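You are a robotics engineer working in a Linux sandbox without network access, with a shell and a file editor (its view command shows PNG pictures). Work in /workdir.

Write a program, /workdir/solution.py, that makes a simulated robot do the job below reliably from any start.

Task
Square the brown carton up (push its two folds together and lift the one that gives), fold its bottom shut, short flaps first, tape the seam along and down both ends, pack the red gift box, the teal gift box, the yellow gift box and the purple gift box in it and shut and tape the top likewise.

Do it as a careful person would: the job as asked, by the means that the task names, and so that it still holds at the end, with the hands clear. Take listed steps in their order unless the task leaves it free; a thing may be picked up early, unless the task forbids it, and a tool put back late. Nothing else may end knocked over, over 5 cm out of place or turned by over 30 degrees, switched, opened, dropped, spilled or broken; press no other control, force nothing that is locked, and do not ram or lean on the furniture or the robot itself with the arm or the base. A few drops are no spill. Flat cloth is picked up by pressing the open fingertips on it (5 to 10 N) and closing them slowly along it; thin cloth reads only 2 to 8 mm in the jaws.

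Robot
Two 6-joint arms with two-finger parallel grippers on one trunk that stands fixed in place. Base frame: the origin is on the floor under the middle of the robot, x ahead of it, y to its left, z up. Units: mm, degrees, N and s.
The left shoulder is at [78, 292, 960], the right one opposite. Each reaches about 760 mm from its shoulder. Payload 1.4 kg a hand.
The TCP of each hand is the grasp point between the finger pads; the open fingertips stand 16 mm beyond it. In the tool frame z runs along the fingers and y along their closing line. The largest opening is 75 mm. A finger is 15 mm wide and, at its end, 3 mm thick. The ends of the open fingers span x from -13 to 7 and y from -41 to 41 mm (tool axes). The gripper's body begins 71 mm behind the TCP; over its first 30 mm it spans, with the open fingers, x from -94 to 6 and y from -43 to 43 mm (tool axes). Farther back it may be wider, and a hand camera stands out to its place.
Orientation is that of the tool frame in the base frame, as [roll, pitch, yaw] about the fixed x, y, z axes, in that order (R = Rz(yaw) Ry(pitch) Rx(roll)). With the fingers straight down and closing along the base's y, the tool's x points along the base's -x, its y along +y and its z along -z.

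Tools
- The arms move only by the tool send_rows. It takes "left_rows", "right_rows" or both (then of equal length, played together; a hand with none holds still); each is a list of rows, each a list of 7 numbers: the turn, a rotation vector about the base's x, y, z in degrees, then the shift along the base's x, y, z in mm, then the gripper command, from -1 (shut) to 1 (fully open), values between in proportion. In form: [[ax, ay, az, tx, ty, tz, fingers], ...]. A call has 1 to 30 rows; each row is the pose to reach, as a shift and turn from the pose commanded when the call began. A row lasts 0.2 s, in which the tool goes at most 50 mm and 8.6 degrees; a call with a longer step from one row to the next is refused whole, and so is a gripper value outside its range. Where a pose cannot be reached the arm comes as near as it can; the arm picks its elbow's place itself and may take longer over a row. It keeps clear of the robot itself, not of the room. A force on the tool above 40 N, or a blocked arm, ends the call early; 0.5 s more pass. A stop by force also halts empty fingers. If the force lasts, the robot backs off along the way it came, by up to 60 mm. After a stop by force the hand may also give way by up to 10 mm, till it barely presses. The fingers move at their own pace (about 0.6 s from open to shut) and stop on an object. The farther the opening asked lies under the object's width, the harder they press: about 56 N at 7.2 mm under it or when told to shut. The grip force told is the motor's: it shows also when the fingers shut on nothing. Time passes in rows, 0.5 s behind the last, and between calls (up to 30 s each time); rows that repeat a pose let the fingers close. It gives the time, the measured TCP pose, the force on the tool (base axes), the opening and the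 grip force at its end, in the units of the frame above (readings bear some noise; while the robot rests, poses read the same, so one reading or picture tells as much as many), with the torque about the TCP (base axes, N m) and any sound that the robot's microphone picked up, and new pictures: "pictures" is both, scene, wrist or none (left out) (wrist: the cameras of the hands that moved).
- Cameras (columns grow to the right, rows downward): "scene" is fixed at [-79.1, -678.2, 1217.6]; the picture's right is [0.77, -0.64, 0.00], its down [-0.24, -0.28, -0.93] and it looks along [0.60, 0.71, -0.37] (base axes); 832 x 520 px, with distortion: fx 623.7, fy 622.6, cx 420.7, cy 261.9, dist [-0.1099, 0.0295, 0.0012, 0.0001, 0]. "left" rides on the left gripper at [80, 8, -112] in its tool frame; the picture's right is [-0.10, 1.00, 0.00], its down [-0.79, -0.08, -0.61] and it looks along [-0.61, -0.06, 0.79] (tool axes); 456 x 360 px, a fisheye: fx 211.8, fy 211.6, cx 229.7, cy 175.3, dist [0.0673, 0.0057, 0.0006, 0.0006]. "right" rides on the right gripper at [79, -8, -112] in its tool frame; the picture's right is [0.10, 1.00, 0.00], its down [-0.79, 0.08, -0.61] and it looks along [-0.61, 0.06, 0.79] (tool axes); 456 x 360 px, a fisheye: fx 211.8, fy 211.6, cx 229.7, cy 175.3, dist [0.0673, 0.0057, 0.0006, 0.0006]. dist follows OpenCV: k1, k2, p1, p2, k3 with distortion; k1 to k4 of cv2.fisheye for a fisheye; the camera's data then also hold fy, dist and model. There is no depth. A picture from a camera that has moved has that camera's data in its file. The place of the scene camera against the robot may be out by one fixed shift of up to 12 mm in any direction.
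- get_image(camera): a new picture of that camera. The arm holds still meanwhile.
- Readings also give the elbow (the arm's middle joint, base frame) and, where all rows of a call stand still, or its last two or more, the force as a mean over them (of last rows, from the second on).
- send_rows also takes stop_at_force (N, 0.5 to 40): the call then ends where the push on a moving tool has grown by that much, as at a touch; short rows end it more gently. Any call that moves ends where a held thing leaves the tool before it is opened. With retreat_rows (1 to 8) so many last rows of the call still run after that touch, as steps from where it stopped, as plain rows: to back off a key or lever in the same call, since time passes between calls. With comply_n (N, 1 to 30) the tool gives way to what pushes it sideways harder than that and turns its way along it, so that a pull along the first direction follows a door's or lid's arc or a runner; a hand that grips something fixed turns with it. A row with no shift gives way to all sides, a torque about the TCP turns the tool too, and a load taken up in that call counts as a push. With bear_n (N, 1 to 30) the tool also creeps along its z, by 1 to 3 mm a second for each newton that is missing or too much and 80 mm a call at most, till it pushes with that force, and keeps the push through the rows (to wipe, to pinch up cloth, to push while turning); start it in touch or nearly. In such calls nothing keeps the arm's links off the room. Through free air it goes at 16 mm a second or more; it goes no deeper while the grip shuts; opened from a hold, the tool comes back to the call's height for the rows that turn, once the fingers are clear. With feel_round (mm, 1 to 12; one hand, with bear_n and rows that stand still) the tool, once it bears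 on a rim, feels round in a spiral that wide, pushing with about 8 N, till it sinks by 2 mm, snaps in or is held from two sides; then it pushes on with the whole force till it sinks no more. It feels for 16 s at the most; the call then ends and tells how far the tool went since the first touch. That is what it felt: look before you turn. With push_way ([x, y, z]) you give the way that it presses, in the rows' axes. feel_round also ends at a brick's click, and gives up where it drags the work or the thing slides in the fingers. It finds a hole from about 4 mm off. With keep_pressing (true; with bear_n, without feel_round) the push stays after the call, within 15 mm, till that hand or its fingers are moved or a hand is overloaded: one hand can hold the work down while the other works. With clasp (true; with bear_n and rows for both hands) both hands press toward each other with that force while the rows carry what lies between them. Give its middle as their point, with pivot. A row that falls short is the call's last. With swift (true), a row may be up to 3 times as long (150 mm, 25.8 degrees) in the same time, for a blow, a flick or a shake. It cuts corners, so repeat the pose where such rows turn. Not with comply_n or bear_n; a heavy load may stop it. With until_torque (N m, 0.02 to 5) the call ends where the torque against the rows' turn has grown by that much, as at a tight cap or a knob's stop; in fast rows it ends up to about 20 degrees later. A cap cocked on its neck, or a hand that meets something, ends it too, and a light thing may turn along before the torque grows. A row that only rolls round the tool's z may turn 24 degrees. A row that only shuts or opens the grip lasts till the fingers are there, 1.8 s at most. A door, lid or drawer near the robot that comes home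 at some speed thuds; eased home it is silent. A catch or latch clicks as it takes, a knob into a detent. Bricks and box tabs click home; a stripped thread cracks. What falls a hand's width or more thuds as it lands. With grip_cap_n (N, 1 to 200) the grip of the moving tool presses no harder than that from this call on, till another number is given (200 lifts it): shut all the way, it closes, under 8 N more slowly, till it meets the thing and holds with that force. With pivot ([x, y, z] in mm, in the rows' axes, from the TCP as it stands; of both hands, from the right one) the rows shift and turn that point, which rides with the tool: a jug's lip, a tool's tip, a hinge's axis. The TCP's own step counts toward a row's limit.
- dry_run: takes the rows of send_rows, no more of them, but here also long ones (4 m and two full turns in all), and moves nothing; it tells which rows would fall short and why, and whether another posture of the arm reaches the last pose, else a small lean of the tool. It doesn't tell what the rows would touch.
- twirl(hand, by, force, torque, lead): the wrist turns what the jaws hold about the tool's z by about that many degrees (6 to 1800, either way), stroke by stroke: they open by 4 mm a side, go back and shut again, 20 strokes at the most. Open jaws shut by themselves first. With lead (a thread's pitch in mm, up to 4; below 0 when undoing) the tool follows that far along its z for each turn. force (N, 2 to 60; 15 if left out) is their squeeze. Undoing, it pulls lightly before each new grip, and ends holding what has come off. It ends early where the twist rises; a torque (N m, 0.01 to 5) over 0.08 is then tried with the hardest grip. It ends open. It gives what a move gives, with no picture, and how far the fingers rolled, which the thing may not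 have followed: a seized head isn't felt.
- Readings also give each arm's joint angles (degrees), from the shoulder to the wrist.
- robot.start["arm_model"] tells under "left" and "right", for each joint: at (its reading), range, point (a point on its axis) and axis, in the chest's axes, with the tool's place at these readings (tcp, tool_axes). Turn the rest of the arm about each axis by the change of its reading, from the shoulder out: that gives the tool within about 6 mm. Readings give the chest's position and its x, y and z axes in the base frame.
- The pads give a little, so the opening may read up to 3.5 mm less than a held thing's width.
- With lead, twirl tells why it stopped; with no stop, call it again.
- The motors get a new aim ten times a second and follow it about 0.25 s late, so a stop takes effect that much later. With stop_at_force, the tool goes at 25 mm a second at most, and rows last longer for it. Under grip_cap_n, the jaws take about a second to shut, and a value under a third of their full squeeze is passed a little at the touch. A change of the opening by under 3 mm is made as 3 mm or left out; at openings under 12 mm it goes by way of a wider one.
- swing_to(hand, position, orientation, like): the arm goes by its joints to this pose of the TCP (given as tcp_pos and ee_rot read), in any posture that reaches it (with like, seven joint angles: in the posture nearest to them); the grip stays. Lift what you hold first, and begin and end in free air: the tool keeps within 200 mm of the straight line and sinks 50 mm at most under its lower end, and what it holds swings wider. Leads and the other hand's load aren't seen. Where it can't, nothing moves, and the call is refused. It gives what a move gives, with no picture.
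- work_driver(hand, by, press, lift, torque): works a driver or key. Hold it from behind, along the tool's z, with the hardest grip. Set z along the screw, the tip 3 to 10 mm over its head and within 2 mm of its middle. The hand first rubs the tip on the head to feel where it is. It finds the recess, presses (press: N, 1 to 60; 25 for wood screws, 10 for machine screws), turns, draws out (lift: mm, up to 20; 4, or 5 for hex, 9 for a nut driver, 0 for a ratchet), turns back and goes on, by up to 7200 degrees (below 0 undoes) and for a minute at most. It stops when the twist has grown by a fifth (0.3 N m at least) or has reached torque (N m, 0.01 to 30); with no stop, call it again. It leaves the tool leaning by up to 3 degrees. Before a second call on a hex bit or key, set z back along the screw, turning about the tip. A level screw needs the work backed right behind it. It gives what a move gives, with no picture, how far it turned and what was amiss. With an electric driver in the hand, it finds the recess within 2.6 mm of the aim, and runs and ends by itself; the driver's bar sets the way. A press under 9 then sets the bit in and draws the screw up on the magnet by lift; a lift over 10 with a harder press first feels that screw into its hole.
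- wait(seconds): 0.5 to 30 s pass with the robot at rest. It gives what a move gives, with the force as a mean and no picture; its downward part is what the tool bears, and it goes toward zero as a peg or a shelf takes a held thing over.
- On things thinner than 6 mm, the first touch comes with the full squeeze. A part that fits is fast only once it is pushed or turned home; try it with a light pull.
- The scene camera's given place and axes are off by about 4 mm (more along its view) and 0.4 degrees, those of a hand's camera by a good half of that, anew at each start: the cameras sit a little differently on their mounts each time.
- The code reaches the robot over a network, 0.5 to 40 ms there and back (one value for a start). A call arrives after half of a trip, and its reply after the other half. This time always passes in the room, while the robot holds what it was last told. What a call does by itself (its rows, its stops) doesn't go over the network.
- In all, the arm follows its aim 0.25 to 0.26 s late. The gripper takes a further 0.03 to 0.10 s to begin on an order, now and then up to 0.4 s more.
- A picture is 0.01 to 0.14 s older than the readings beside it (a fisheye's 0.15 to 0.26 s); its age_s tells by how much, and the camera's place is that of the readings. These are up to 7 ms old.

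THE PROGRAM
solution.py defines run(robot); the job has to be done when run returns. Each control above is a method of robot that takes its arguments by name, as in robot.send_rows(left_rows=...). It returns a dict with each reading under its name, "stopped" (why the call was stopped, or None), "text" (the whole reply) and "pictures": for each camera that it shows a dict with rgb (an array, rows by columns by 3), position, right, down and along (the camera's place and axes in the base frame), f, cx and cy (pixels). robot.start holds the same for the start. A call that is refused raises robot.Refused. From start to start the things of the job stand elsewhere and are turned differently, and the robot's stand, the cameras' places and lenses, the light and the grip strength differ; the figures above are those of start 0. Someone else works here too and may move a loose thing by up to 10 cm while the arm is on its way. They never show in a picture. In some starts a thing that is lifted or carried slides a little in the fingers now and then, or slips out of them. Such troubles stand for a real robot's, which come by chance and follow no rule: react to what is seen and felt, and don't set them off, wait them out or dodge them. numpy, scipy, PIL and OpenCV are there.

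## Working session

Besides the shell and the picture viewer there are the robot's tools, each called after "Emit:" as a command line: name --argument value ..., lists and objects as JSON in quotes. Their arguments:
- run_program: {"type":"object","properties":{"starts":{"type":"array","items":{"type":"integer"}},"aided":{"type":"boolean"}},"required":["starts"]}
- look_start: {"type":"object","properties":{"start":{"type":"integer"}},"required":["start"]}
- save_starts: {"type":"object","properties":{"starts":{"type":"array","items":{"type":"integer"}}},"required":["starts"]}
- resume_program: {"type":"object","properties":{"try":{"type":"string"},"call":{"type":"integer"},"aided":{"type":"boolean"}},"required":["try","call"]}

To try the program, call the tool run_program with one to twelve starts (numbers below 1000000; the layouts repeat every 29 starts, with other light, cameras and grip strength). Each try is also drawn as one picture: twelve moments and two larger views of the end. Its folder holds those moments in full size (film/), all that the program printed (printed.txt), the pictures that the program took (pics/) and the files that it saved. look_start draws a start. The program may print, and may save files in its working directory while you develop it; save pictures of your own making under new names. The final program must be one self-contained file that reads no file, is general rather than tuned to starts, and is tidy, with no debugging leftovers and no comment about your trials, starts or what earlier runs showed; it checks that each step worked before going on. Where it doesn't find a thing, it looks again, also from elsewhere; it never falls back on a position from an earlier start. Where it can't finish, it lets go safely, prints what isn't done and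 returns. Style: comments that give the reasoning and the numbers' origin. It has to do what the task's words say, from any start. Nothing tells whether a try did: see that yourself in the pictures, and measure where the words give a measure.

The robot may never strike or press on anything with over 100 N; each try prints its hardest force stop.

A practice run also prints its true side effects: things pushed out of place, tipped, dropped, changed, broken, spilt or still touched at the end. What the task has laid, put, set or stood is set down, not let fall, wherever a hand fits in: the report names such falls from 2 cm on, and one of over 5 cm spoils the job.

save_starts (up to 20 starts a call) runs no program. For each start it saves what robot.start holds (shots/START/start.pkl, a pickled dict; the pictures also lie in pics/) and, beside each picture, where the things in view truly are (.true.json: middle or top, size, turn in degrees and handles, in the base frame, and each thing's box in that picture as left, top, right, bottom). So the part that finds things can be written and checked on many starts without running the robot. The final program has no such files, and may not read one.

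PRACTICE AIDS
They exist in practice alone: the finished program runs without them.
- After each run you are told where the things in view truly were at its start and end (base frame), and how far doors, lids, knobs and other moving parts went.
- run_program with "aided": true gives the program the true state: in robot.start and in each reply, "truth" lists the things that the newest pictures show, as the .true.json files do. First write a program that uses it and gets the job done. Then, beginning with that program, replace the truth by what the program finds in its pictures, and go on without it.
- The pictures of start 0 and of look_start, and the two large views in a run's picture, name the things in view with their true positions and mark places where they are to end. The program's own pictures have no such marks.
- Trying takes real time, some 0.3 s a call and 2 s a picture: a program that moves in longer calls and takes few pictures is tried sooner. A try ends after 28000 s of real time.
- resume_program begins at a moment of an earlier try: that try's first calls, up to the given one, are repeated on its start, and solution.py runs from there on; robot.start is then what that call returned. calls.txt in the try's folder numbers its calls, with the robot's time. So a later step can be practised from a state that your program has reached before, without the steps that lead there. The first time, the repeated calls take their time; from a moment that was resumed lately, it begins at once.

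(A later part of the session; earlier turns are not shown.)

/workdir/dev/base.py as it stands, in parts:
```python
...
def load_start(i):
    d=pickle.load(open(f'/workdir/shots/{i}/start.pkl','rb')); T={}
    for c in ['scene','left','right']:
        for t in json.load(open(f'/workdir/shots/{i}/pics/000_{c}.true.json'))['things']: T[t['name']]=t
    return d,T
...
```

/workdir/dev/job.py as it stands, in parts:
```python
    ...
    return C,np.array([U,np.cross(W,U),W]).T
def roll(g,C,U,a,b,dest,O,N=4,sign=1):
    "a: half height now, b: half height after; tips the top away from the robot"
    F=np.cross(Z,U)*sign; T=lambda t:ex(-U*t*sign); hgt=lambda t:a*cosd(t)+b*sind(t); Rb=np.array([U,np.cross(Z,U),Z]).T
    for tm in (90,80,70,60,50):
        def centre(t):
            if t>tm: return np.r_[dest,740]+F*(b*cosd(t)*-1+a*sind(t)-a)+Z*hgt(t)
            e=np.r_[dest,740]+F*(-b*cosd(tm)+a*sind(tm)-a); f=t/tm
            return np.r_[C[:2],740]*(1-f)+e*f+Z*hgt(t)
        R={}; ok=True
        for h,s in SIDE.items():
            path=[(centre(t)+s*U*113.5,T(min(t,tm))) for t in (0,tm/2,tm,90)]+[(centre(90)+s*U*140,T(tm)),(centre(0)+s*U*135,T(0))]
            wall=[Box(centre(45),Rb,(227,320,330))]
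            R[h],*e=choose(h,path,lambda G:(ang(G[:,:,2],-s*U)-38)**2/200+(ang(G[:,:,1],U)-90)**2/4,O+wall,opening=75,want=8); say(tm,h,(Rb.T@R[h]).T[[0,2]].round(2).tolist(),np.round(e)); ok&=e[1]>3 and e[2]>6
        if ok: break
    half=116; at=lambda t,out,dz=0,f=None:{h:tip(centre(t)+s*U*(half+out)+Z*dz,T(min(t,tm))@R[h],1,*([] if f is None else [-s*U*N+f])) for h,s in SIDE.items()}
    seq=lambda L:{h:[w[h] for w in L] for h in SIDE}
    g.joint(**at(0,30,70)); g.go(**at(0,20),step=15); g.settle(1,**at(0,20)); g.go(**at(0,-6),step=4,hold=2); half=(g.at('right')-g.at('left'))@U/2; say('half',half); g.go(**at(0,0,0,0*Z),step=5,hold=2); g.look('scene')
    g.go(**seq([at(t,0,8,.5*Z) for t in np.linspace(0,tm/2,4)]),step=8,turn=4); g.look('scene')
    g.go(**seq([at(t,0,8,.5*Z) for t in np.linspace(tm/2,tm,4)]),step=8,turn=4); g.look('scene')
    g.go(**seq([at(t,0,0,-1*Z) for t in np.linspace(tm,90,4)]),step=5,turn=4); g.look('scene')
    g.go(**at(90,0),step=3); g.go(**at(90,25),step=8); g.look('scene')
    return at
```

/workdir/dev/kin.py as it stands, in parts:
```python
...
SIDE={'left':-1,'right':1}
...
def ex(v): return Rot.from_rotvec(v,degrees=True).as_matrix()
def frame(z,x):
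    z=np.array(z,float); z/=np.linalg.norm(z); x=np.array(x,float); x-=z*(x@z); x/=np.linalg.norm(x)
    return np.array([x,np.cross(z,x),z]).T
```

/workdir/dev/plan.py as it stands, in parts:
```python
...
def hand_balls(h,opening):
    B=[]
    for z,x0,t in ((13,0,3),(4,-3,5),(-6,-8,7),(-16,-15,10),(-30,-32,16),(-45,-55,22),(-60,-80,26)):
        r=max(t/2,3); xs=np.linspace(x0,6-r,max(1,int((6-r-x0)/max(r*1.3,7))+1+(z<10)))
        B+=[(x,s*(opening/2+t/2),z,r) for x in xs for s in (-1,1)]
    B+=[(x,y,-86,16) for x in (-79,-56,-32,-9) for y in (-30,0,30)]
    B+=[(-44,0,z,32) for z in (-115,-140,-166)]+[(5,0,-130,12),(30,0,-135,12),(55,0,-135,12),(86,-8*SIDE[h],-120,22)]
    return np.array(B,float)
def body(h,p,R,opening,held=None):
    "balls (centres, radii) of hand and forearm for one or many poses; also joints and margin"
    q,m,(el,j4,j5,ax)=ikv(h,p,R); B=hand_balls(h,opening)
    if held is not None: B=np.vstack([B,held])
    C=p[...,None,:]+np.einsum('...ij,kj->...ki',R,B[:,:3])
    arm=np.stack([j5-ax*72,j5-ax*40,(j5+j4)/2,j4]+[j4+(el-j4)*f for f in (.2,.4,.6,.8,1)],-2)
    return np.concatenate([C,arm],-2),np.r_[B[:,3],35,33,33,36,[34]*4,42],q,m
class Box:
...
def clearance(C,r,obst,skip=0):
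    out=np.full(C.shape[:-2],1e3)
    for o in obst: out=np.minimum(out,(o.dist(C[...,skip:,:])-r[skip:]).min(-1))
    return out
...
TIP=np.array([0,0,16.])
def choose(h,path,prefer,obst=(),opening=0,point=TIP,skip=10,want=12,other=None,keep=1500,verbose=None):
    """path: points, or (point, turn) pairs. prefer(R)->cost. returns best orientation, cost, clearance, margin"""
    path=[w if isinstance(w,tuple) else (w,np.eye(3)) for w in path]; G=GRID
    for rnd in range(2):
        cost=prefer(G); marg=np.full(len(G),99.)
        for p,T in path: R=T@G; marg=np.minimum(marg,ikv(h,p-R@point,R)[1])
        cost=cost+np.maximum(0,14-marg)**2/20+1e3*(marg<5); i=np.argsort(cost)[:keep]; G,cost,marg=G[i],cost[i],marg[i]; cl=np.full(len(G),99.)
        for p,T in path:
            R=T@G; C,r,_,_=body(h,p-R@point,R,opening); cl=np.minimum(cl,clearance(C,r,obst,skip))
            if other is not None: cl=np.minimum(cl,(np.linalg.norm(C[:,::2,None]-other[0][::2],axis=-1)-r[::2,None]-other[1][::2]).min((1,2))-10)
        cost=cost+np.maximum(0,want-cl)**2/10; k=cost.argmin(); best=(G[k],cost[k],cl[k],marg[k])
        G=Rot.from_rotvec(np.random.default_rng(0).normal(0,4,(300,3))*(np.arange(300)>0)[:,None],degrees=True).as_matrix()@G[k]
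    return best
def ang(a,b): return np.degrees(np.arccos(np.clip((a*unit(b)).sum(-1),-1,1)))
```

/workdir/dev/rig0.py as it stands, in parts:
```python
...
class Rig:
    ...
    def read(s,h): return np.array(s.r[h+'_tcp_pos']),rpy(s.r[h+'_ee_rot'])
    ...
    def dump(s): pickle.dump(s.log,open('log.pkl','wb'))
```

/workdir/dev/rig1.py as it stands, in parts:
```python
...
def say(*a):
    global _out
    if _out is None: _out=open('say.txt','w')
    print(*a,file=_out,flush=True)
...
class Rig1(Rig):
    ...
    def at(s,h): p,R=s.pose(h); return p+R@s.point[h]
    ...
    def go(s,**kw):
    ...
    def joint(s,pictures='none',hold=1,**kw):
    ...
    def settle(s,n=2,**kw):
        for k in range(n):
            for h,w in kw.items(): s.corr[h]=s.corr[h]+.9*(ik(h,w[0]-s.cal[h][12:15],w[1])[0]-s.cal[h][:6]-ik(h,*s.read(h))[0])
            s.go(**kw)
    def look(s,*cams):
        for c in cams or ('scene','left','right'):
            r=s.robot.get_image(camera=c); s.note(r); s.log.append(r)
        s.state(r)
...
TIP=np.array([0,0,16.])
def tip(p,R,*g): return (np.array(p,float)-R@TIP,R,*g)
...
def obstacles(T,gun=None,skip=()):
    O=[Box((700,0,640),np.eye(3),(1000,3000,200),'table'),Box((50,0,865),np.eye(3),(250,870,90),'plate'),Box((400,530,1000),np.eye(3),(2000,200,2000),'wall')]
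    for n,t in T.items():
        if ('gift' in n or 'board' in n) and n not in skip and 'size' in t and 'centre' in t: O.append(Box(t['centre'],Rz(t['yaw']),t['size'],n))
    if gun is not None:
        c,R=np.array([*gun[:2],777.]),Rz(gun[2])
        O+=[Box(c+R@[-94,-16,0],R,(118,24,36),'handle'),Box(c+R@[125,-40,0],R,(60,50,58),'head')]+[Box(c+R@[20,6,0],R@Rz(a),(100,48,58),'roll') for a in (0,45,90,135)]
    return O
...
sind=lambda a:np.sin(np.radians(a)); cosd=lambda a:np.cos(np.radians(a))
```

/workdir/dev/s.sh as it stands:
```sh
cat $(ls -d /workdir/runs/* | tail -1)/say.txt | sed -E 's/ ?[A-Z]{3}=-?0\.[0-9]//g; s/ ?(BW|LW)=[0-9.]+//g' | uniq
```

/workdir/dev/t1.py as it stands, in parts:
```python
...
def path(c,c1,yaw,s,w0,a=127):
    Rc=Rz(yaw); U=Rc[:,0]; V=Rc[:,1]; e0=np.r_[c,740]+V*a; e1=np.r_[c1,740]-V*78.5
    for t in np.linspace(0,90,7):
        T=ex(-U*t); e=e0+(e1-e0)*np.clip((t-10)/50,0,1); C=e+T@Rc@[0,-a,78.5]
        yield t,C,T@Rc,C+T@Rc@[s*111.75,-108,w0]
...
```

```bash
cd /workdir; cat > solution.py <<'EOF'
import sys; sys.path.insert(0,'/workdir/dev')
from job import *
def run(robot):
    g=Rig1(robot,20); g.n0=59; P=np.array([400,-350,740.])
    g.go(right=tip((440,-390,900),g.aim['right'][1],-1))
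    for name,z,x,op in (('vert',(0,0,-1),(-1,0,0),-1),('y12',(.21,0,-1),(0,1,0),-1),('y35',(.7,0,-1),(0,1,0),-1),('+x35',(.7,0,-1),(-1,0,0),-1),('-x25',(-.45,0,-1),(-1,0,0),-1),('open+x35',(.7,0,-1),(-1,0,0),-.3)):
        R=frame(z,x); p=P-[70*(z[0]<0),0,0]; say(name)
        g.joint(right=tip(p+60*Z,R,op)); g.go(right=tip(p,R,op),step=12); g.go(right=tip(p,R,op,-6*Z),step=8)
        g.go(right=tip(p+[0,20,0],R,op,np.array([0,7,-6])),step=8,hold=0); g.go(right=tip(p-[0,20,0],R,op,np.array([0,-7,-6])),step=10,hold=0)
        g.go(right=[tip(g.at('right'),R,op),tip(p+60*Z,R,op)],step=15)
    g.dump()
EOF
OMP_NUM_THREADS=1 python3 dev/fake.py 2>&1 | cut -c1-140 | grep -v '^ *$' | tail -2
```

```text
95 0.0 r(380,-401,730) F(-1,1,0) o26  
96 0.0 r(400,-350,800) F(-1,1,0) o26  
```

Emit:
resume_program --try "029_start20" --call 59

```text
start 20: the program ran to its end; ended at 248 s after 37 calls; force stops 0; side effects: none; picture: runs/030_start20/film.png
truly, at the start (base frame, mm): red gift box middle [485.0, 70.0, 786.0], turned 89.0 degrees; brown carton inside top [358.0, -156.0, 818.0], turned -84.0 degrees; teal gift box middle [492.0, 170.0, 786.0], turned 82.0 degrees; yellow gift box middle [385.0, 77.0, 786.0], turned 84.0 degrees; purple gift box middle [393.0, 177.0, 786.0], turned 91.0 degrees; brown carton left bottom flap middle [314.0, -126.0, 748.0], turned to 0.0 degrees (shut 90.0, open 0.0); brown carton front bottom flap middle [314.0, -161.0, 742.0], turned to 0.0 degrees (shut 90.0, open 0.0); brown carton left wall middle [399.0, -117.0, 748.0], turned to 2.0 degrees (shut 90.0, open 0.0); brown carton back bottom flap middle [331.0, -310.0, 751.0], turned to 0.0 degrees (shut 90.0, open 0.0); brown carton back wall middle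 [419.0, -301.0, 751.0], turned to 178.0 degrees (shut 90.0, open 0.0); brown carton right bottom flap middle [338.0, -345.0, 744.0], turned to -0.0 degrees (shut 90.0, open 0.0); brown carton left top flap middle [483.0, -107.0, 748.0], turned to 0.0 degrees (shut 90.0, open 0.0); brown carton front top flap middle [491.0, -142.0, 742.0], turned to 0.0 degrees (shut 90.0, open 0.0); brown carton right wall middle [423.0, -336.0, 744.0], turned to 2.0 degrees (shut 90.0, open 0.0); gift board middle [439.0, 123.0, 744.0], turned 86.0 degrees; brown carton back top flap middle [507.0, -291.0, 751.0], turned to 0.0 degrees (shut 90.0, open 0.0)
truly, at the end (base frame, mm): brown carton middle [511.0, -143.0, 742.0], turned -83.0 degrees; brown carton inside top [467.0, -149.0, 819.0], turned -83.0 degrees; yellow gift box middle [385.0, 77.0, 786.0], turned 84.0 degrees; purple gift box middle [393.0, 177.0, 786.0], turned 91.0 degrees; brown carton right bottom flap middle [440.0, -263.0, 819.0], turned to -1.0 degrees (shut 90.0, open 0.0); brown carton left bottom flap middle [412.0, -40.0, 819.0], turned to 0.1 degrees (shut 90.0, open 0.0); brown carton right wall middle [524.0, -251.0, 819.0], turned to 92.2 degrees (shut 90.0, open 0.0); brown carton back bottom flap middle [422.0, -148.0, 895.0], turned to 0.3 degrees (shut 90.0, open 0.0); brown carton front bottom flap middle [423.0, -154.0, 742.0], turned to -0.0 degrees (shut 90.0, open 0.0); red tape gun middle [460.0, -529.0, 777.0], turned -10.0 degrees; brown carton left wall middle [497.0, -29.0, 819.0], turned to 92.2 degrees (shut 90.0, open 0.0); tape board middle [461.0, -534.0, 744.0], turned -100.0 degrees; brown carton back wall middle [510.0, -137.0, 895.0], turned to 87.8 degrees (shut 90.0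, open 0.0); brown carton right top flap middle [609.0, -241.0, 819.0], turned to -0.0 degrees (shut 90.0, open 0.0); gift board middle [439.0, 123.0, 744.0], turned 86.0 degrees; brown carton left top flap middle [581.0, -19.0, 819.0], turned to 0.0 degrees (shut 90.0, open 0.0)
truly, parts that move: brown carton left bottom flap turns from 90 (shut) to 0 (open) degrees: 0 at the start, 0 to 0.1 on the way, 0.1 at the end; brown carton front bottom flap turns from 90 (shut) to 0 (open) degrees: 0 at the start, -0.1 to 0 on the way, -0 at the end; brown carton left wall turns from 90 (shut) to 0 (open) degrees: 2 at the start, 2 to 135 on the way, 92.2 at the end; brown carton back bottom flap turns from 90 (shut) to 0 (open) degrees: 0 at the start, 0 to 0.3 on the way, 0.3 at the end; brown carton back wall turns from 90 (shut) to 0 (open) degrees: 178 at the start, 45 to 178 on the way, 87.8 at the end; brown carton right bottom flap turns from 90 (shut) to 0 (open) degrees: -0 at the start, -6 to -0 on the way, -1 at the end; brown carton left top flap turns from 90 (shut) to 0 (open) degrees: 0 at the start, 0 to 0 on the way, 0 at the end; brown carton front top flap turns from 90 (shut) to 0 (open) degrees: 0 at the start, 0 to 0 on the way, 0 at the end
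```

```bash
cd /workdir; sh dev/s.sh | cut -c1-150
```

```text
state restored
60 168.6 r(442,-387,902) F(-2,2,1) o0  
vert
61 170.9 r(399,-348,802) F(2,1,-1) o0  
62 172.8 r(402,-348,746) F(1,0,-1) o0  
63 173.9 r(400,-347,740) F(1,1,-3) o0  
64 175.9 r(401,-307,741) F(0,4,-5) o0  
65 178.6 r(400,-396,742) F(3,0,-1) o0  
66 180.9 r(398,-349,800) F(0,0,1) o0  
y12
67 184.4 r(401,-347,802) F(1,-1,-1) o0  
68 186.3 r(402,-348,745) F(1,-1,-1) o0  
69 187.7 r(395,-348,740) F(-1,0,-4) o0  
70 189.6 r(382,-300,740) F(-1,2,-3) o0  
71 192.5 r(385,-370,740) F(3,-6,-8) o0  
72 194.8 r(399,-348,802) F(0,0,0) o0  
y35
73 197.0 r(400,-347,802) F(-1,2,1) o0  
74 198.9 r(402,-348,746) F(0,0,-2) o0  
75 200.4 r(395,-347,740) F(0,1,-6) o0  
76 202.3 r(389,-319,740) F(3,7,-9) o0  
77 205.2 r(389,-360,740) F(6,-8,-12) o0  
78 207.7 r(398,-346,802) F(-1,1,3) o0  
+x35
79 211.3 r(399,-347,803) F(0,1,2) o0  
80 213.2 r(400,-347,746) F(0,0,-1) o0  
81 214.7 r(396,-347,743) F(0,2,-10) o0  
82 216.6 r(395,-327,743) F(1,7,-8) o0  
83 219.3 r(391,-372,743) F(3,-7,-9) o0  
84 221.7 r(400,-348,802) F(0,1,1) o0  
-x25
85 224.8 r(330,-348,805) F(1,0,0) o0  
86 226.7 r(331,-348,747) F(-1,-1,-1) o0  
87 228.0 r(334,-348,743) F(1,0,-6) o0  
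88 229.9 r(336,-322,743) F(-4,8,-7) o0  
89 232.7 r(341,-372,743) F(-2,-6,-6) o0  
90 235.0 r(330,-348,802) F(-1,1,0) o0  
open+x35
91 238.1 r(400,-347,804) F(-1,0,0) o26  
92 240.0 r(401,-347,746) F(0,0,-1) o26  
93 241.5 r(398,-348,743) F(-1,-2,-5) o26  
94 243.4 r(396,-329,742) F(1,8,-9) o26  
95 246.3 r(391,-380,743) F(4,-5,-6) o26  
96 248.5 r(400,-347,803) F(-1,1,1) o26  
```

```bash
cd /workdir; python3 - <<'EOF'
s=open('dev/plan.py').read()
s=s.replace("((13,0,3),(4,-3,5),(-6,-8,7),(-16,-15,10),(-30,-32,16),(-45,-55,22),(-60,-80,26))","((13,-2,3),(4,-11,5),(-6,-21,7),(-16,-31,10),(-30,-44,16),(-45,-60,22),(-60,-80,26))")
s=s.replace("skip=10,want=12","skip=12,want=12")
open('dev/plan.py','w').write(s)
s=open('dev/job.py').read()
s=s[:s.index('def roll')]+'''def roll(g,C,U,a,b,dest,O,N=3,off=(-33,-25),tm=50,looks=(15,30,45,60,75,90)):
    "a: half height now, b: half height after; tips the top away from the robot. off: clasp point ahead of / above the centre"
    F=np.cross(Z,U); T=lambda t:ex(-U*t); Rb=np.array([U,F,Z]).T; e0=np.r_[C[:2],740]+F*b; e1=np.r_[dest,740]-F*a
    axle=lambda t:e0+(e1-e0)*np.clip((t-10)/55,0,1)+T(t)@(F*(off[0]-b)+Z*(off[1]+a))
    R={}
    for h,s in SIDE.items():
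        path=[(axle(t)+s*U*115,T(t*tm/90)) for t in (0,30,60,90)]+[(axle(90)+s*U*140,T(tm)),(axle(0)+s*U*135,T(0))]
        wall=[Box(axle(45),Rb,(227,400,400))]
        R[h],*e=choose(h,path,lambda G:(ang(G[:,:,2],-s*U)-42)**2/100,O+wall,want=8); say(tm,h,(Rb.T@R[h]).T[[0,2]].round(2).tolist(),np.round(e))
    half=116; at=lambda t,out,dz=0,f=None:{h:tip(axle(t)+s*U*(half+out)+Z*dz,T(t*tm/90)@R[h],-1,*([] if f is None else [-s*U*N+f])) for h,s in SIDE.items()}
    seq=lambda L:{h:[w[h] for w in L] for h in SIDE}
    g.joint(**at(0,25,80)); g.go(**at(0,18),step=15); g.settle(1,**at(0,18)); g.go(**at(0,-3),step=4,hold=2); half=(g.at('right')-g.at('left'))@U/2; say('half',half); g.go(**at(0,0,0,0*Z),step=5,hold=2); g.look('scene'); t0=0
    for t1 in looks:
        g.go(**seq([at(t,0,0,.3*Z) for t in np.linspace(t0,t1,2+(t1-t0)//10)[1:]]),step=8,turn=4); g.look('scene'); t0=t1
    g.go(**at(90,0,-3),step=3); g.go(**at(90,25),step=8); g.look('scene')
    return at
'''
open('dev/job.py','w').write(s)
EOF
cat > solution.py <<'EOF'
import sys; sys.path.insert(0,'/workdir/dev')
from job import *
def run(robot):
    g=Rig1(robot,20); g.n0=59
    O=obstacles(load_start(20)[1],(460,-529,-10)); C=np.array([510.5,-140,819]); U=Rz(-83)[:,0]
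    roll(g,C,U,78.5,127,(490,-160),O,off=(-33,-10),tm=40)
    g.dump()
EOF
OMP_NUM_THREADS=1 python3 dev/fake.py 2>&1 | cut -c1-140 | grep -v '^ *$' | head -22; python3 -c "
import sys; sys.path.insert(0,'dev')
from plan import *; print(hand_balls('left',0)[:18].tolist())"
```

```text
40 left [[0.02, -0.92, -0.4], [0.77, 0.27, -0.58]] [ 0.  6. 25.]
40 right [[-0.61, -0.76, 0.22], [-0.79, 0.57, -0.22]] [ 3.  3. 13.]
60 0.0 l(461,-4,889) F(0,1,0) o0 r(495,-284,889) F(-1,1,0) o0  
61 0.0 l(461,-11,808) F(0,1,0) o0 r(494,-277,808) F(-1,1,0) o0  
62 0.0 l(461,-11,808) F(0,1,0) o0 r(494,-277,808) F(-1,1,0) o0  
63 0.0 l(464,-32,809) F(0,1,0) o0 r(492,-256,809) F(-1,1,0) o0  
half 112.99999999999993
64 0.0 l(463,-43,818) F(0,1,0) o0 r(486,-248,809) F(-1,1,0) o0  
66 0.0 l(466,-45,858) F(0,1,0) o0 r(490,-249,850) F(-1,1,0) o0  
68 0.0 l(437,-52,890) F(0,1,0) o0 r(461,-258,883) F(-1,1,0) o0  
70 0.0 l(416,-59,911) F(0,1,0) o0 r(440,-266,905) F(-1,1,0) o0  
72 0.0 l(398,-65,922) F(0,1,0) o0 r(423,-273,917) F(-1,1,0) o0  
74 0.0 l(422,-64,920) F(0,1,0) o0 r(448,-271,916) F(-1,1,0) o0  
76 0.0 l(465,-59,907) F(0,1,0) o0 r(491,-264,904) F(-1,1,0) o0  
78 0.0 l(466,-49,897) F(0,1,0) o0 r(494,-273,897) F(-1,1,0) o0  
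79 0.0 l(463,-24,900) F(0,1,0) o0 r(497,-298,900) F(-1,1,0) o0  
[[-2.0, -1.5, 13.0, 3.0], [-2.0, 1.5, 13.0, 3.0], [-11.0, -2.5, 4.0, 3.0], [-11.0, 2.5, 4.0, 3.0], [-6.333333333333333, -2.5, 4.0, 3.0], [-6.333333333333333, 2.5, 4.0, 3.0], [-1.666666666666666, -2.5, 4.0, 3.0], [-1.666666666666666, 2.5, 4.0, 3.0], [3.0, -2.5, 4.0, 3.0], [3.0, 2.5, 4.0, 3.0], [-21.0, -3.5, -6.0, 3.5], [-21.0, 3.5, -6.0, 3.5], [-15.125, -3.5, -6.0, 3.5], [-15.125, 3.5, -6.0, 3.5], [-9.25, -3.5, -6.0, 3.5], [-9.25, 3.5, -6.0, 3.5], [-3.375, -3.5, -6.0, 3.5], [-3.375, 3.5, -6.0, 3.5]]
```

Emit:
resume_program --try "029_start20" --call 59 --aided true

```text
start 20: the program ran to its end; ended at 196 s after 21 calls; force stops 0; side effects: none; picture: runs/031_start20/film.png
truly, at the start (base frame, mm): red gift box middle [485.0, 70.0, 786.0], turned 89.0 degrees; brown carton inside top [358.0, -156.0, 818.0], turned -84.0 degrees; teal gift box middle [492.0, 170.0, 786.0], turned 82.0 degrees; yellow gift box middle [385.0, 77.0, 786.0], turned 84.0 degrees; purple gift box middle [393.0, 177.0, 786.0], turned 91.0 degrees; brown carton left bottom flap middle [314.0, -126.0, 748.0], turned to 0.0 degrees (shut 90.0, open 0.0); brown carton front bottom flap middle [314.0, -161.0, 742.0], turned to 0.0 degrees (shut 90.0, open 0.0); brown carton left wall middle [399.0, -117.0, 748.0], turned to 2.0 degrees (shut 90.0, open 0.0); brown carton back bottom flap middle [331.0, -310.0, 751.0], turned to 0.0 degrees (shut 90.0, open 0.0); brown carton back wall middle [419.0, -301.0, 751.0], turned to 178.0 degrees (shut 90.0, open 0.0); brown carton right bottom flap middle [338.0, -345.0, 744.0], turned to -0.0 degrees (shut 90.0, open 0.0); brown carton left top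 flap middle [483.0, -107.0, 748.0], turned to 0.0 degrees (shut 90.0, open 0.0); brown carton front top flap middle [491.0, -142.0, 742.0], turned to 0.0 degrees (shut 90.0, open 0.0); brown carton right wall middle [423.0, -336.0, 744.0], turned to 2.0 degrees (shut 90.0, open 0.0); gift board middle [439.0, 123.0, 744.0], turned 86.0 degrees; brown carton back top flap middle [507.0, -291.0, 751.0], turned to 0.0 degrees (shut 90.0, open 0.0)
truly, at the end (base frame, mm): brown carton middle [475.0, -118.0, 742.0], turned -85.0 degrees; brown carton inside top [430.0, -121.0, 818.0], turned -85.0 degrees; teal gift box middle [492.0, 170.0, 786.0], turned 82.0 degrees; yellow gift box middle [385.0, 77.0, 786.0], turned 84.0 degrees; purple gift box middle [393.0, 177.0, 786.0], turned 91.0 degrees; brown carton left wall middle [467.0, -27.0, 816.0], turned to 73.7 degrees (shut 90.0, open 0.0); brown carton right wall middle [485.0, -250.0, 815.0], turned to 73.7 degrees (shut 90.0, open 0.0); brown carton left top flap middle [552.0, -20.0, 816.0], turned to 0.0 degrees (shut 90.0, open 0.0); brown carton left bottom flap middle [383.0, -34.0, 816.0], turned to 0.1 degrees (shut 90.0, open 0.0); brown carton right bottom flap middle [401.0, -257.0, 815.0], turned to -1.0 degrees (shut 90.0, open 0.0); brown carton right top flap middle [570.0, -243.0, 815.0], turned to -0.0 degrees (shut 90.0, open 0.0); brown carton back wall middle [478.0, -159.0, 890.0], turned to 106.3 degrees (shut 90.0, open 0.0); brown carton back top flap middle [567.0, -152.0, 889.0], turned to 0.0 degrees (shut 90.0, open 0.0); brown carton back bottom flap middle [389.0, -166.0, 889.0], turned to 0.3 degrees (shut 90.0, open 0.0); brown carton front top flap middle [563.0, -111.0,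 742.0], turned to 0.1 degrees (shut 90.0, open 0.0); gift board middle [439.0, 123.0, 744.0], turned 86.0 degrees
truly, parts that move: brown carton left bottom flap turns from 90 (shut) to 0 (open) degrees: 0 at the start, 0 to 0.1 on the way, 0.1 at the end; brown carton front bottom flap turns from 90 (shut) to 0 (open) degrees: 0 at the start, 0 to 0 on the way, 0 at the end; brown carton left wall turns from 90 (shut) to 0 (open) degrees: 2 at the start, 2 to 92.2 on the way, 73.7 at the end; brown carton back bottom flap turns from 90 (shut) to 0 (open) degrees: 0 at the start, 0 to 0.3 on the way, 0.3 at the end; brown carton back wall turns from 90 (shut) to 0 (open) degrees: 178 at the start, 87.8 to 178 on the way, 106.3 at the end; brown carton right bottom flap turns from 90 (shut) to 0 (open) degrees: -0 at the start, -1 to -0 on the way, -1 at the end; brown carton left top flap turns from 90 (shut) to 0 (open) degrees: 0 at the start, 0 to 0 on the way, 0 at the end; brown carton front top flap turns from 90 (shut) to 0 (open) degrees: 0 at the start, 0 to 0.1 on the way, 0.1 at the end
```

```bash
cd /workdir; sh dev/s.sh | cut -c1-150; python3 dev/mont.py L scene 0 999 4 420
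```

```text
state restored
40 left [[0.02, -0.92, -0.4], [0.77, 0.27, -0.58]] [ 0.  6. 25.]
40 right [[-0.61, -0.76, 0.22], [-0.79, 0.57, -0.22]] [ 3.  3. 13.]
60 174.8 l(459,-5,893) F(3,0,-1) o0 r(496,-282,891) F(-1,2,0) o0  
61 176.7 l(465,-11,818) F(2,-1,-2) o0 r(496,-275,815) F(3,-1,-3) o0  
62 177.7 l(460,-12,809) F(0,0,0) o0 r(493,-276,810) F(0,0,-2) o0  
63 179.8 l(462,-28,807) F(2,-3,0) o0 r(492,-260,805) F(-1,2,1) o0  
half 117.19170693415222
64 181.3 l(462,-28,808) F(-3,-2,1) o0 r(490,-259,805) F(-1,3,1) o0  
    RBF=-1.0 RW=90.9 [ 511 -140  742]y-83.0t0
66 183.5 l(465,-28,838) F(-2,-1,2) o0 r(492,-259,846) F(-1,4,1) o0  
    RBF=-1.0 RW=86.8 [ 500 -141  771]y-83.0t11
68 185.6 l(443,-42,880) F(0,-2,0) o0 r(460,-264,881) F(0,1,2) o0  
    RBF=-1.0 RW=67.5 [ 495 -119  758]y-86.0t8
70 187.3 l(416,-52,900) F(4,-2,1) o0 r(436,-268,908) F(0,1,0) o0  
    RBF=-1.0 RW=73.7 [ 475 -118  742]y-85.0t0
72 188.9 l(398,-61,914) F(0,0,0) o0 r(418,-273,925) F(-1,1,1) o0  
    RBF=-1.0 RW=73.7 [ 475 -118  742]y-85.0t0
74 190.4 l(421,-61,919) F(2,-1,0) o0 r(442,-272,930) F(2,-1,0) o0  
    RBF=-1.0 RW=73.7 [ 475 -118  742]y-85.0t0
76 192.4 l(463,-57,905) F(4,-1,0) o0 r(482,-266,915) F(5,-3,-1) o0  
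    RBF=-1.0 RW=73.7 [ 475 -118  742]y-85.0t0
78 194.1 l(465,-49,897) F(3,-1,2) o0 r(484,-273,909) F(2,-2,0) o0  
79 195.6 l(465,-23,893) F(-3,1,0) o0 r(488,-297,913) F(2,-2,1) o0  
    RBF=-1.0 RW=73.7 [ 475 -118  742]y-85.0t0
/workdir/runs/031_start20 8
```

View /workdir/dev/z.png

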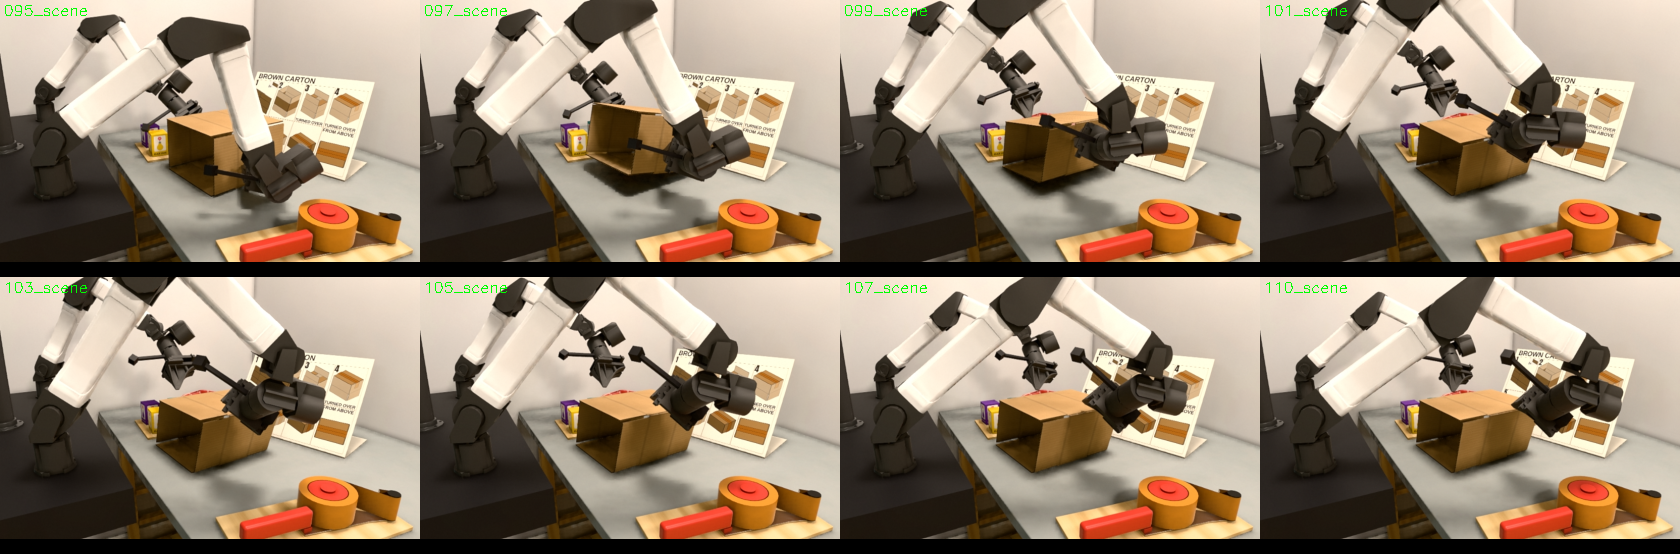

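```bash
cd /workdir/dev
cat > t1.py <<'EOF'
from job import *
O=obstacles({})
def score(h,c,yaw,psi,flip,u0,t0,t1):
    Rc=Rz(yaw); U=Rc[:,0]; R0=Rc@frame((sind(psi),cosd(psi),0),flip*np.array([cosd(psi),-sind(psi),0])); P=[];R=[]
    for t in np.linspace(0,90,7):
        T=ex(-U*t); H=ex(-U*(t0+(t1-t0)*t/90)); P.append(np.r_[c,740+78.5*cosd(t)+127*sind(t)]+T@Rc@[u0,-50.7,76.75]+H@Rc@[0,-58,0]); R.append(H@R0)
    P+=[P[0]-R[0][:,2]*40,P[-1]-R[-1][:,2]*35]; R+=[R[0],R[-1]]
    C,r,q,m=body(h,np.array(P),np.array(R),10); return min(m.min(),clearance(C,r,O).min())
for h,ps,us in (('left',(20,30,40,50,60),(-60,0)),('right',(20,0,-20,-40,-60),(0,60))):
  for t0,t1 in ((0,60),(0,70),(0,80),(15,70)):
    print(h,t0,t1)
    for cy in (-130,-220):
        print('  ',cy,*[f"{cx}:{'%.0f psi%d u%d f%d'%max((score(h,(cx,cy),-88,psi,f,u0,t0,t1),psi,u0,f) for psi in ps for u0 in us for f in (1,-1))} |" for cx in (460,500,540)])
EOF
OMP_NUM_THREADS=1 python3 t1.py
```

```text
left 0 60
   -130 460:-8 psi60 u0 f1 | 500:-4 psi40 u0 f1 | 540:1 psi50 u0 f-1 |
   -220 460:-10 psi60 u-60 f1 | 500:-1 psi60 u0 f-1 | 540:3 psi60 u-60 f-1 |
left 0 70
   -130 460:-13 psi60 u0 f1 | 500:-7 psi60 u0 f-1 | 540:-5 psi60 u-60 f1 |
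   -220 460:-16 psi60 u-60 f1 | 500:-6 psi60 u-60 f-1 | 540:-9 psi50 u-60 f1 |
left 0 80
   -130 460:-16 psi60 u-60 f1 | 500:-7 psi60 u0 f-1 | 540:-6 psi50 u-60 f1 |
   -220 460:-19 psi50 u-60 f1 | 500:-12 psi60 u-60 f-1 | 540:-17 psi60 u-60 f1 |
left 15 70
   -130 460:13 psi50 u0 f-1 | 500:14 psi50 u-60 f-1 | 540:7 psi60 u-60 f-1 |
   -220 460:11 psi60 u-60 f-1 | 500:3 psi60 u-60 f-1 | 540:-9 psi50 u-60 f1 |
right 0 60
   -130 460:-22 psi-60 u60 f-1 | 500:-13 psi-60 u60 f-1 | 540:-5 psi-60 u60 f-1 |
   -220 460:-19 psi-60 u0 f-1 | 500:-11 psi-60 u0 f-1 | 540:-4 psi-60 u0 f-1 |
right 0 70
   -130 460:-22 psi-60 u60 f-1 | 500:-13 psi-60 u60 f-1 | 540:-8 psi-60 u60 f-1 |
   -220 460:-19 psi-60 u0 f-1 | 500:-11 psi-60 u0 f-1 | 540:-13 psi-40 u60 f-1 |
right 0 80
   -130 460:-22 psi-60 u60 f-1 | 500:-15 psi-60 u60 f-1 | 540:-13 psi-60 u0 f-1 |
   -220 460:-19 psi-60 u0 f-1 | 500:-20 psi-60 u0 f-1 | 540:-21 psi-40 u0 f-1 |
right 15 70
   -130 460:14 psi0 u0 f1 | 500:16 psi-60 u0 f-1 | 540:10 psi-60 u0 f1 |
   -220 460:14 psi20 u0 f1 | 500:15 psi-40 u0 f-1 | 540:6 psi-20 u0 f-1 |
```

```bash
cd /workdir; cat >> dev/job.py <<'EOF'
def stand(g,C,U,b,dest,O,h='right',H0=15,H1=72):
    "lying box -> standing, by its upper long flap. b: centre to far end"
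    F=np.cross(Z,U); T=lambda t:ex(-U*t); Rb=np.array([U,F,Z]).T; e0=np.r_[C[:2],740]+F*b; e1=np.r_[dest,740]-F*78.5; tm=H1-10
    def way(t,u0,R0,dz=0):
        f=min(t/tm,1); H=T(H0+(H1-H0)*f); lift=10*np.sin(np.pi*f)**.5 if 0<f<1 else 0
        return e0+(e1-e0)*f*f*(3-2*f)+Z*(lift+dz)+T(t)@Rb@[u0,-50.7-b,155.25]+H@F*-58,H@R0
    def score(u0,R0):
        W=[way(t,u0,R0) for t in (0,20,40,tm,75,90)]; W+=[(W[0][0]-W[0][1][:,2]*45,W[0][1]),(W[-1][0]-W[-1][1][:,2]*35,W[-1][1])]
        P,r,q,m=body(h,np.array([w[0] for w in W]),np.array([w[1] for w in W]),10); return min(m.min(),clearance(P,r,O).min(),15)
    sc,u0,psi,fl=max((score(u0,Rb@frame((sind(psi),cosd(psi),0),(fl,0,0)))-abs(psi)/20-abs(u0)/20,u0,psi,fl) for u0 in (-30,0,30) for psi in range(-50,51,10) for fl in (1,-1)); say(sc,u0,psi,fl)
    R0=Rb@frame((sind(psi),cosd(psi),0),(fl,0,0)); p,R=way(0,u0,R0); g.point=dict(g.point,**{h:np.zeros(3)}); g.easy=False
    p=p-Z*12; pre=(p-R[:,2]*45,R,0)
    g.joint(**{h:(pre[0]+Z*60,R,0)}); g.go(**{h:pre}); g.settle(1,**{h:pre}); g.go(**{h:(p,R,0)},step=10); g.go(**{h:(*way(0,u0,R0),-1)},hold=6,grip_cap_n=20); g.look('scene'); t0=0
    for t1 in (30,tm,76,90):
        g.go(**{h:[way(t,u0,R0,-3*(t>tm)) for t in np.linspace(t0,t1,5)[1:]]},step=12,turn=4); g.look('scene'); t0=t1
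    p,R=way(90,u0,R0); g.go(**{h:(p+F*10,R,0)},hold=4); g.go(**{h:(p+F*10-R[:,2]*35,R,0)},step=10); g.look('scene'); g.easy=True; g.point=dict(g.point,**{h:TIP})
EOF
cat > solution.py <<'EOF'
import sys; sys.path.insert(0,'/workdir/dev')
from job import *
def run(robot):
    g=Rig1(robot,20); g.n0=59
    O=obstacles(load_start(20)[1],(460,-529,-10)); C=np.array([510.5,-140,819]); U=Rz(-83)[:,0]
    g.joint(left=tip((380,150,980),frame((.5,-.3,-1),(-1,0,0))),right=tip((380,-330,980),frame((.5,.3,-1),(-1,0,0))))
    stand(g,C,U,127,(500,-160),O)
    g.dump()
EOF
OMP_NUM_THREADS=1 python3 dev/fake.py 2>&1 | cut -c1-140 | grep -v '^ *$' | head -22
```

```text
60 0.0 l(380,150,980) F(0,1,0) o75 r(380,-330,980) F(-1,1,0) o75  
10.10157970436427 0 -40 -1
61 0.0 r(375,-186,967) F(-1,1,0) o38  
62 0.0 r(375,-186,907) F(-1,1,0) o38  
63 0.0 r(375,-186,907) F(-1,1,0) o38  
64 0.0 r(405,-153,898) F(-1,1,0) o38  
65 0.0 r(405,-153,910) F(-1,1,0) o0  
67 0.0 r(416,-160,1013) F(-1,1,0) o0  
69 0.0 r(458,-165,1025) F(-1,1,0) o0  
71 0.0 r(511,-159,1002) F(-1,1,0) o0  
73 0.0 r(558,-153,970) F(-1,1,0) o0  
75 0.0 r(568,-152,973) F(-1,1,0) o38  
76 0.0 r(563,-175,998) F(-1,1,0) o38  
```

Emit:
resume_program --try "029_start20" --call 59 --aided true

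```text
start 20: the program ran to its end; ended at 196 s after 18 calls; force stops 0; side effects: none; picture: runs/032_start20/film.png
truly, at the start (base frame, mm): red gift box middle [485.0, 70.0, 786.0], turned 89.0 degrees; brown carton inside top [358.0, -156.0, 818.0], turned -84.0 degrees; teal gift box middle [492.0, 170.0, 786.0], turned 82.0 degrees; yellow gift box middle [385.0, 77.0, 786.0], turned 84.0 degrees; purple gift box middle [393.0, 177.0, 786.0], turned 91.0 degrees; brown carton left bottom flap middle [314.0, -126.0, 748.0], turned to 0.0 degrees (shut 90.0, open 0.0); brown carton front bottom flap middle [314.0, -161.0, 742.0], turned to 0.0 degrees (shut 90.0, open 0.0); brown carton left wall middle [399.0, -117.0, 748.0], turned to 2.0 degrees (shut 90.0, open 0.0); brown carton back bottom flap middle [331.0, -310.0, 751.0], turned to 0.0 degrees (shut 90.0, open 0.0); brown carton back wall middle [419.0, -301.0, 751.0], turned to 178.0 degrees (shut 90.0, open 0.0); brown carton right bottom flap middle [338.0, -345.0, 744.0], turned to -0.0 degrees (shut 90.0, open 0.0); brown carton left top flap middle [483.0, -107.0, 748.0], turned to 0.0 degrees (shut 90.0, open 0.0); brown carton front top flap middle [491.0, -142.0, 742.0], turned to 0.0 degrees (shut 90.0, open 0.0); brown carton right wall middle [423.0, -336.0, 744.0], turned to 2.0 degrees (shut 90.0, open 0.0); gift board middle [439.0, 123.0, 744.0], turned 86.0 degrees; brown carton back top flap middle [507.0, -291.0, 751.0], turned to 0.0 degrees (shut 90.0, open 0.0)
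truly, at the end (base frame, mm): brown carton middle [539.0, -128.0, 742.0], turned -72.0 degrees; red gift box middle [484.0, 79.0, 786.0], turned 95.0 degrees; brown carton inside top [496.0, -142.0, 818.0], turned -72.0 degrees; teal gift box middle [492.0, 170.0, 786.0], turned 82.0 degrees; yellow gift box middle [385.0, 77.0, 786.0], turned 84.0 degrees; purple gift box middle [393.0, 177.0, 786.0], turned 91.0 degrees; brown carton back wall middle [537.0, -122.0, 895.0], turned to 87.8 degrees (shut 90.0, open 0.0); brown carton back top flap middle [621.0, -94.0, 895.0], turned to 0.0 degrees (shut 90.0, open 0.0); brown carton back bottom flap middle [453.0, -150.0, 894.0], turned to 1.6 degrees (shut 90.0, open 0.0); brown carton right wall middle [573.0, -231.0, 819.0], turned to 92.2 degrees (shut 90.0, open 0.0); brown carton right top flap middle [654.0, -205.0, 819.0], turned to -0.0 degrees (shut 90.0, open 0.0); brown carton right bottom flap middle [493.0, -259.0, 819.0], turned to -1.0 degrees (shut 90.0, open 0.0); brown carton left wall middle [503.0, -19.0, 819.0], turned to 92.2 degrees (shut 90.0, open 0.0); brown carton left top flap middle [583.0, 8.0, 819.0], turned to 0.0 degrees (shut 90.0, open 0.0); brown carton left bottom flap middle [422.0, -45.0, 819.0], turned to -0.5 degrees (shut 90.0, open 0.0); gift board middle [439.0, 123.0, 744.0], turned 86.0 degrees
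truly, parts that move: brown carton left bottom flap turns from 90 (shut) to 0 (open) degrees: 0 at the start, -0.5 to 0.1 on the way, -0.5 at the end; brown carton front bottom flap turns from 90 (shut) to 0 (open) degrees: 0 at the start, 0 to 1.5 on the way, 1.3 at the end; brown carton left wall turns from 90 (shut) to 0 (open) degrees: 2 at the start, 2 to 110.2 on the way, 92.2 at the end; brown carton back bottom flap turns from 90 (shut) to 0 (open) degrees: 0 at the start, 0 to 8.3 on the way, 1.6 at the end; brown carton back wall turns from 90 (shut) to 0 (open) degrees: 178 at the start, 69.8 to 178 on the way, 87.8 at the end; brown carton right bottom flap turns from 90 (shut) to 0 (open) degrees: -0 at the start, -1 to -0 on the way, -1 at the end; brown carton left top flap turns from 90 (shut) to 0 (open) degrees: 0 at the start, 0 to 0 on the way, 0 at the end; brown carton front top flap turns from 90 (shut) to 0 (open) degrees: 0 at the start, 0 to 0 on the way, 0 at the end
```

```bash
cd /workdir; sh dev/s.sh | cut -c1-150; python3 dev/mont.py L scene 0 999 3 500
```

```text
state restored
60 171.8 l(381,148,982) F(1,0,0) o0 r(380,-327,985) F(-1,1,-1) o0  
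10.10157970436427 0 -40 -1
61 176.1 r(377,-185,970) F(0,0,0) o38  
62 177.4 r(377,-184,916) F(1,1,-3) o38  
63 178.4 r(374,-183,910) F(1,1,-6) o38  
64 180.1 r(400,-150,903) F(1,1,-2) o38  
65 182.4 r(403,-152,905) F(2,1,-3) o0  
    BBF=1.6 FBF=1.3 RBF=-1.0 RW=95.8 [ 539 -128  742]y-72.0t0
67 185.4 r(415,-159,1007) F(0,0,1) o0  
    BBF=1.6 FBF=1.3 RBF=-1.0 RW=92.2 [ 539 -128  742]y-72.0t0
69 187.9 r(455,-165,1025) F(2,0,0) o0  
    BBF=1.6 FBF=1.3 RBF=-1.0 RW=92.2 [ 539 -128  742]y-72.0t0
71 190.2 r(508,-159,1001) F(3,-1,1) o0  
    BBF=1.6 FBF=1.3 RBF=-1.0 RW=92.2 [ 539 -128  742]y-72.0t0
73 192.6 r(554,-153,970) F(5,0,0) o0  
    BBF=1.6 FBF=1.3 RBF=-1.0 RW=92.2 [ 539 -128  742]y-72.0t0
75 194.1 r(564,-152,972) F(3,0,1) o38  
76 195.6 r(559,-173,998) F(2,-1,0) o38  
    BBF=1.6 RBF=-1.0 RW=92.2 [ 539 -128  742]y-72.0t0
/workdir/runs/032_start20 6
```

View /workdir/dev/z.png

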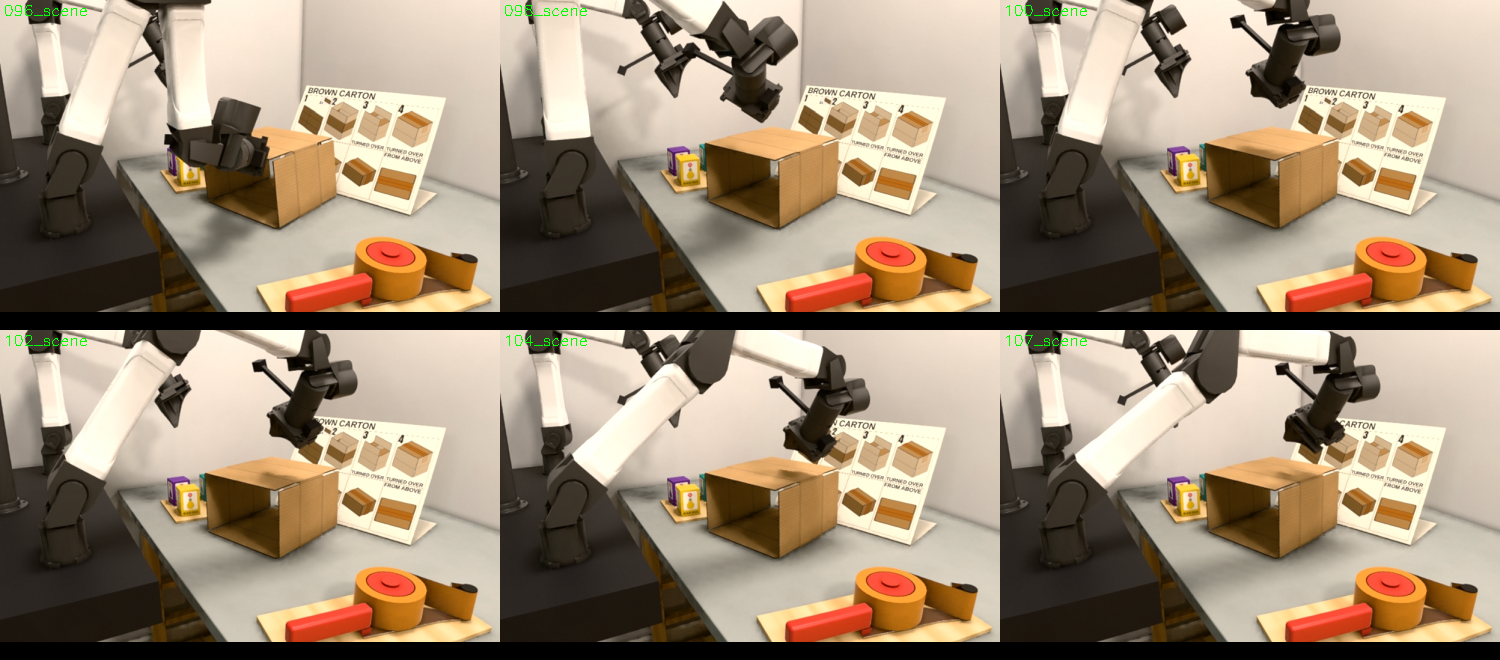

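```bash
cd /workdir; python3 - <<'EOF'
s=open('dev/job.py').read()
s=s.replace('def stand(','''def carton_boxes(C,B,short=(0,0),long=(0,0),far=0):
    "B: length, towards the open end, across. Flap angles at the open end (- side, + side); far: angle of those at the other end"
    U,A,N=B.T; out={}
    for name,n,t,off,wide,hi,angles in (('short',U,N,111.75,150,46.7,short),('long',N,U,76.75,220,50.7,long)):
        for s,a in zip((-1,1),angles):
            out['wall',name,s]=Box(C+s*off*n,np.array([t,A,n]).T,(wide+7,2*hi,3.5))
            for e,b in ((1,a),(-1,far)):
                d=e*A*cosd(b)-s*n*sind(b); out[e,name,s]=Box(C+s*off*n+e*A*hi+d*38.2,np.array([t,d,np.cross(t,d)]).T,(wide-6,76.4,3.5))
    return out
def stand(''')
s=s.replace("""W+=[(W[0][0]-W[0][1][:,2]*45,W[0][1]),""","""W+=[(W[0][0]-T(H0)@F*40-12*Z,W[0][1]),""")
s=s.replace("return min(m.min(),clearance(P,r,O).min(),15)","""K=carton_boxes(C,np.array([U,-F,Z]).T); Pb,rb,_,_=body(h,np.array([W[0][0]-12*Z,W[-2][0]]),np.array([W[0][1]]*2),38)
        return min(m.min(),clearance(P,r,O).min(),15,clearance(Pb,rb,[K[k] for k in K if k!=(1,'long',1)]).min(),clearance(Pb,rb,[K[1,'long',1]],len(rb)-28).min())""")
s=s.replace("pre=(p-R[:,2]*45,R,0)","pre=(p-T(H0)@F*40,R,0)").replace("g.joint(**{h:(pre[0]+Z*60,R,0)}); g.go(**{h:pre})","g.joint(**{h:(pre[0]+Z*60-F*10,R,0)}); g.go(**{h:[(pre[0]-F*10,R,0),pre]})")
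open('dev/job.py','w').write(s)
EOF
OMP_NUM_THREADS=1 python3 dev/fake.py 2>&1 | cut -c1-140 | grep -v '^ *$' | head -6
```

```text
60 0.0 l(380,150,980) F(0,1,0) o75 r(380,-330,980) F(-1,1,0) o75  
4.374151973948244 0 0 1
61 0.0 r(356,-159,969) F(-1,1,0) o38  
62 0.0 r(366,-158,909) F(-1,1,0) o38  
63 0.0 r(366,-158,909) F(-1,1,0) o38  
64 0.0 r(405,-153,898) F(-1,1,0) o38  
```

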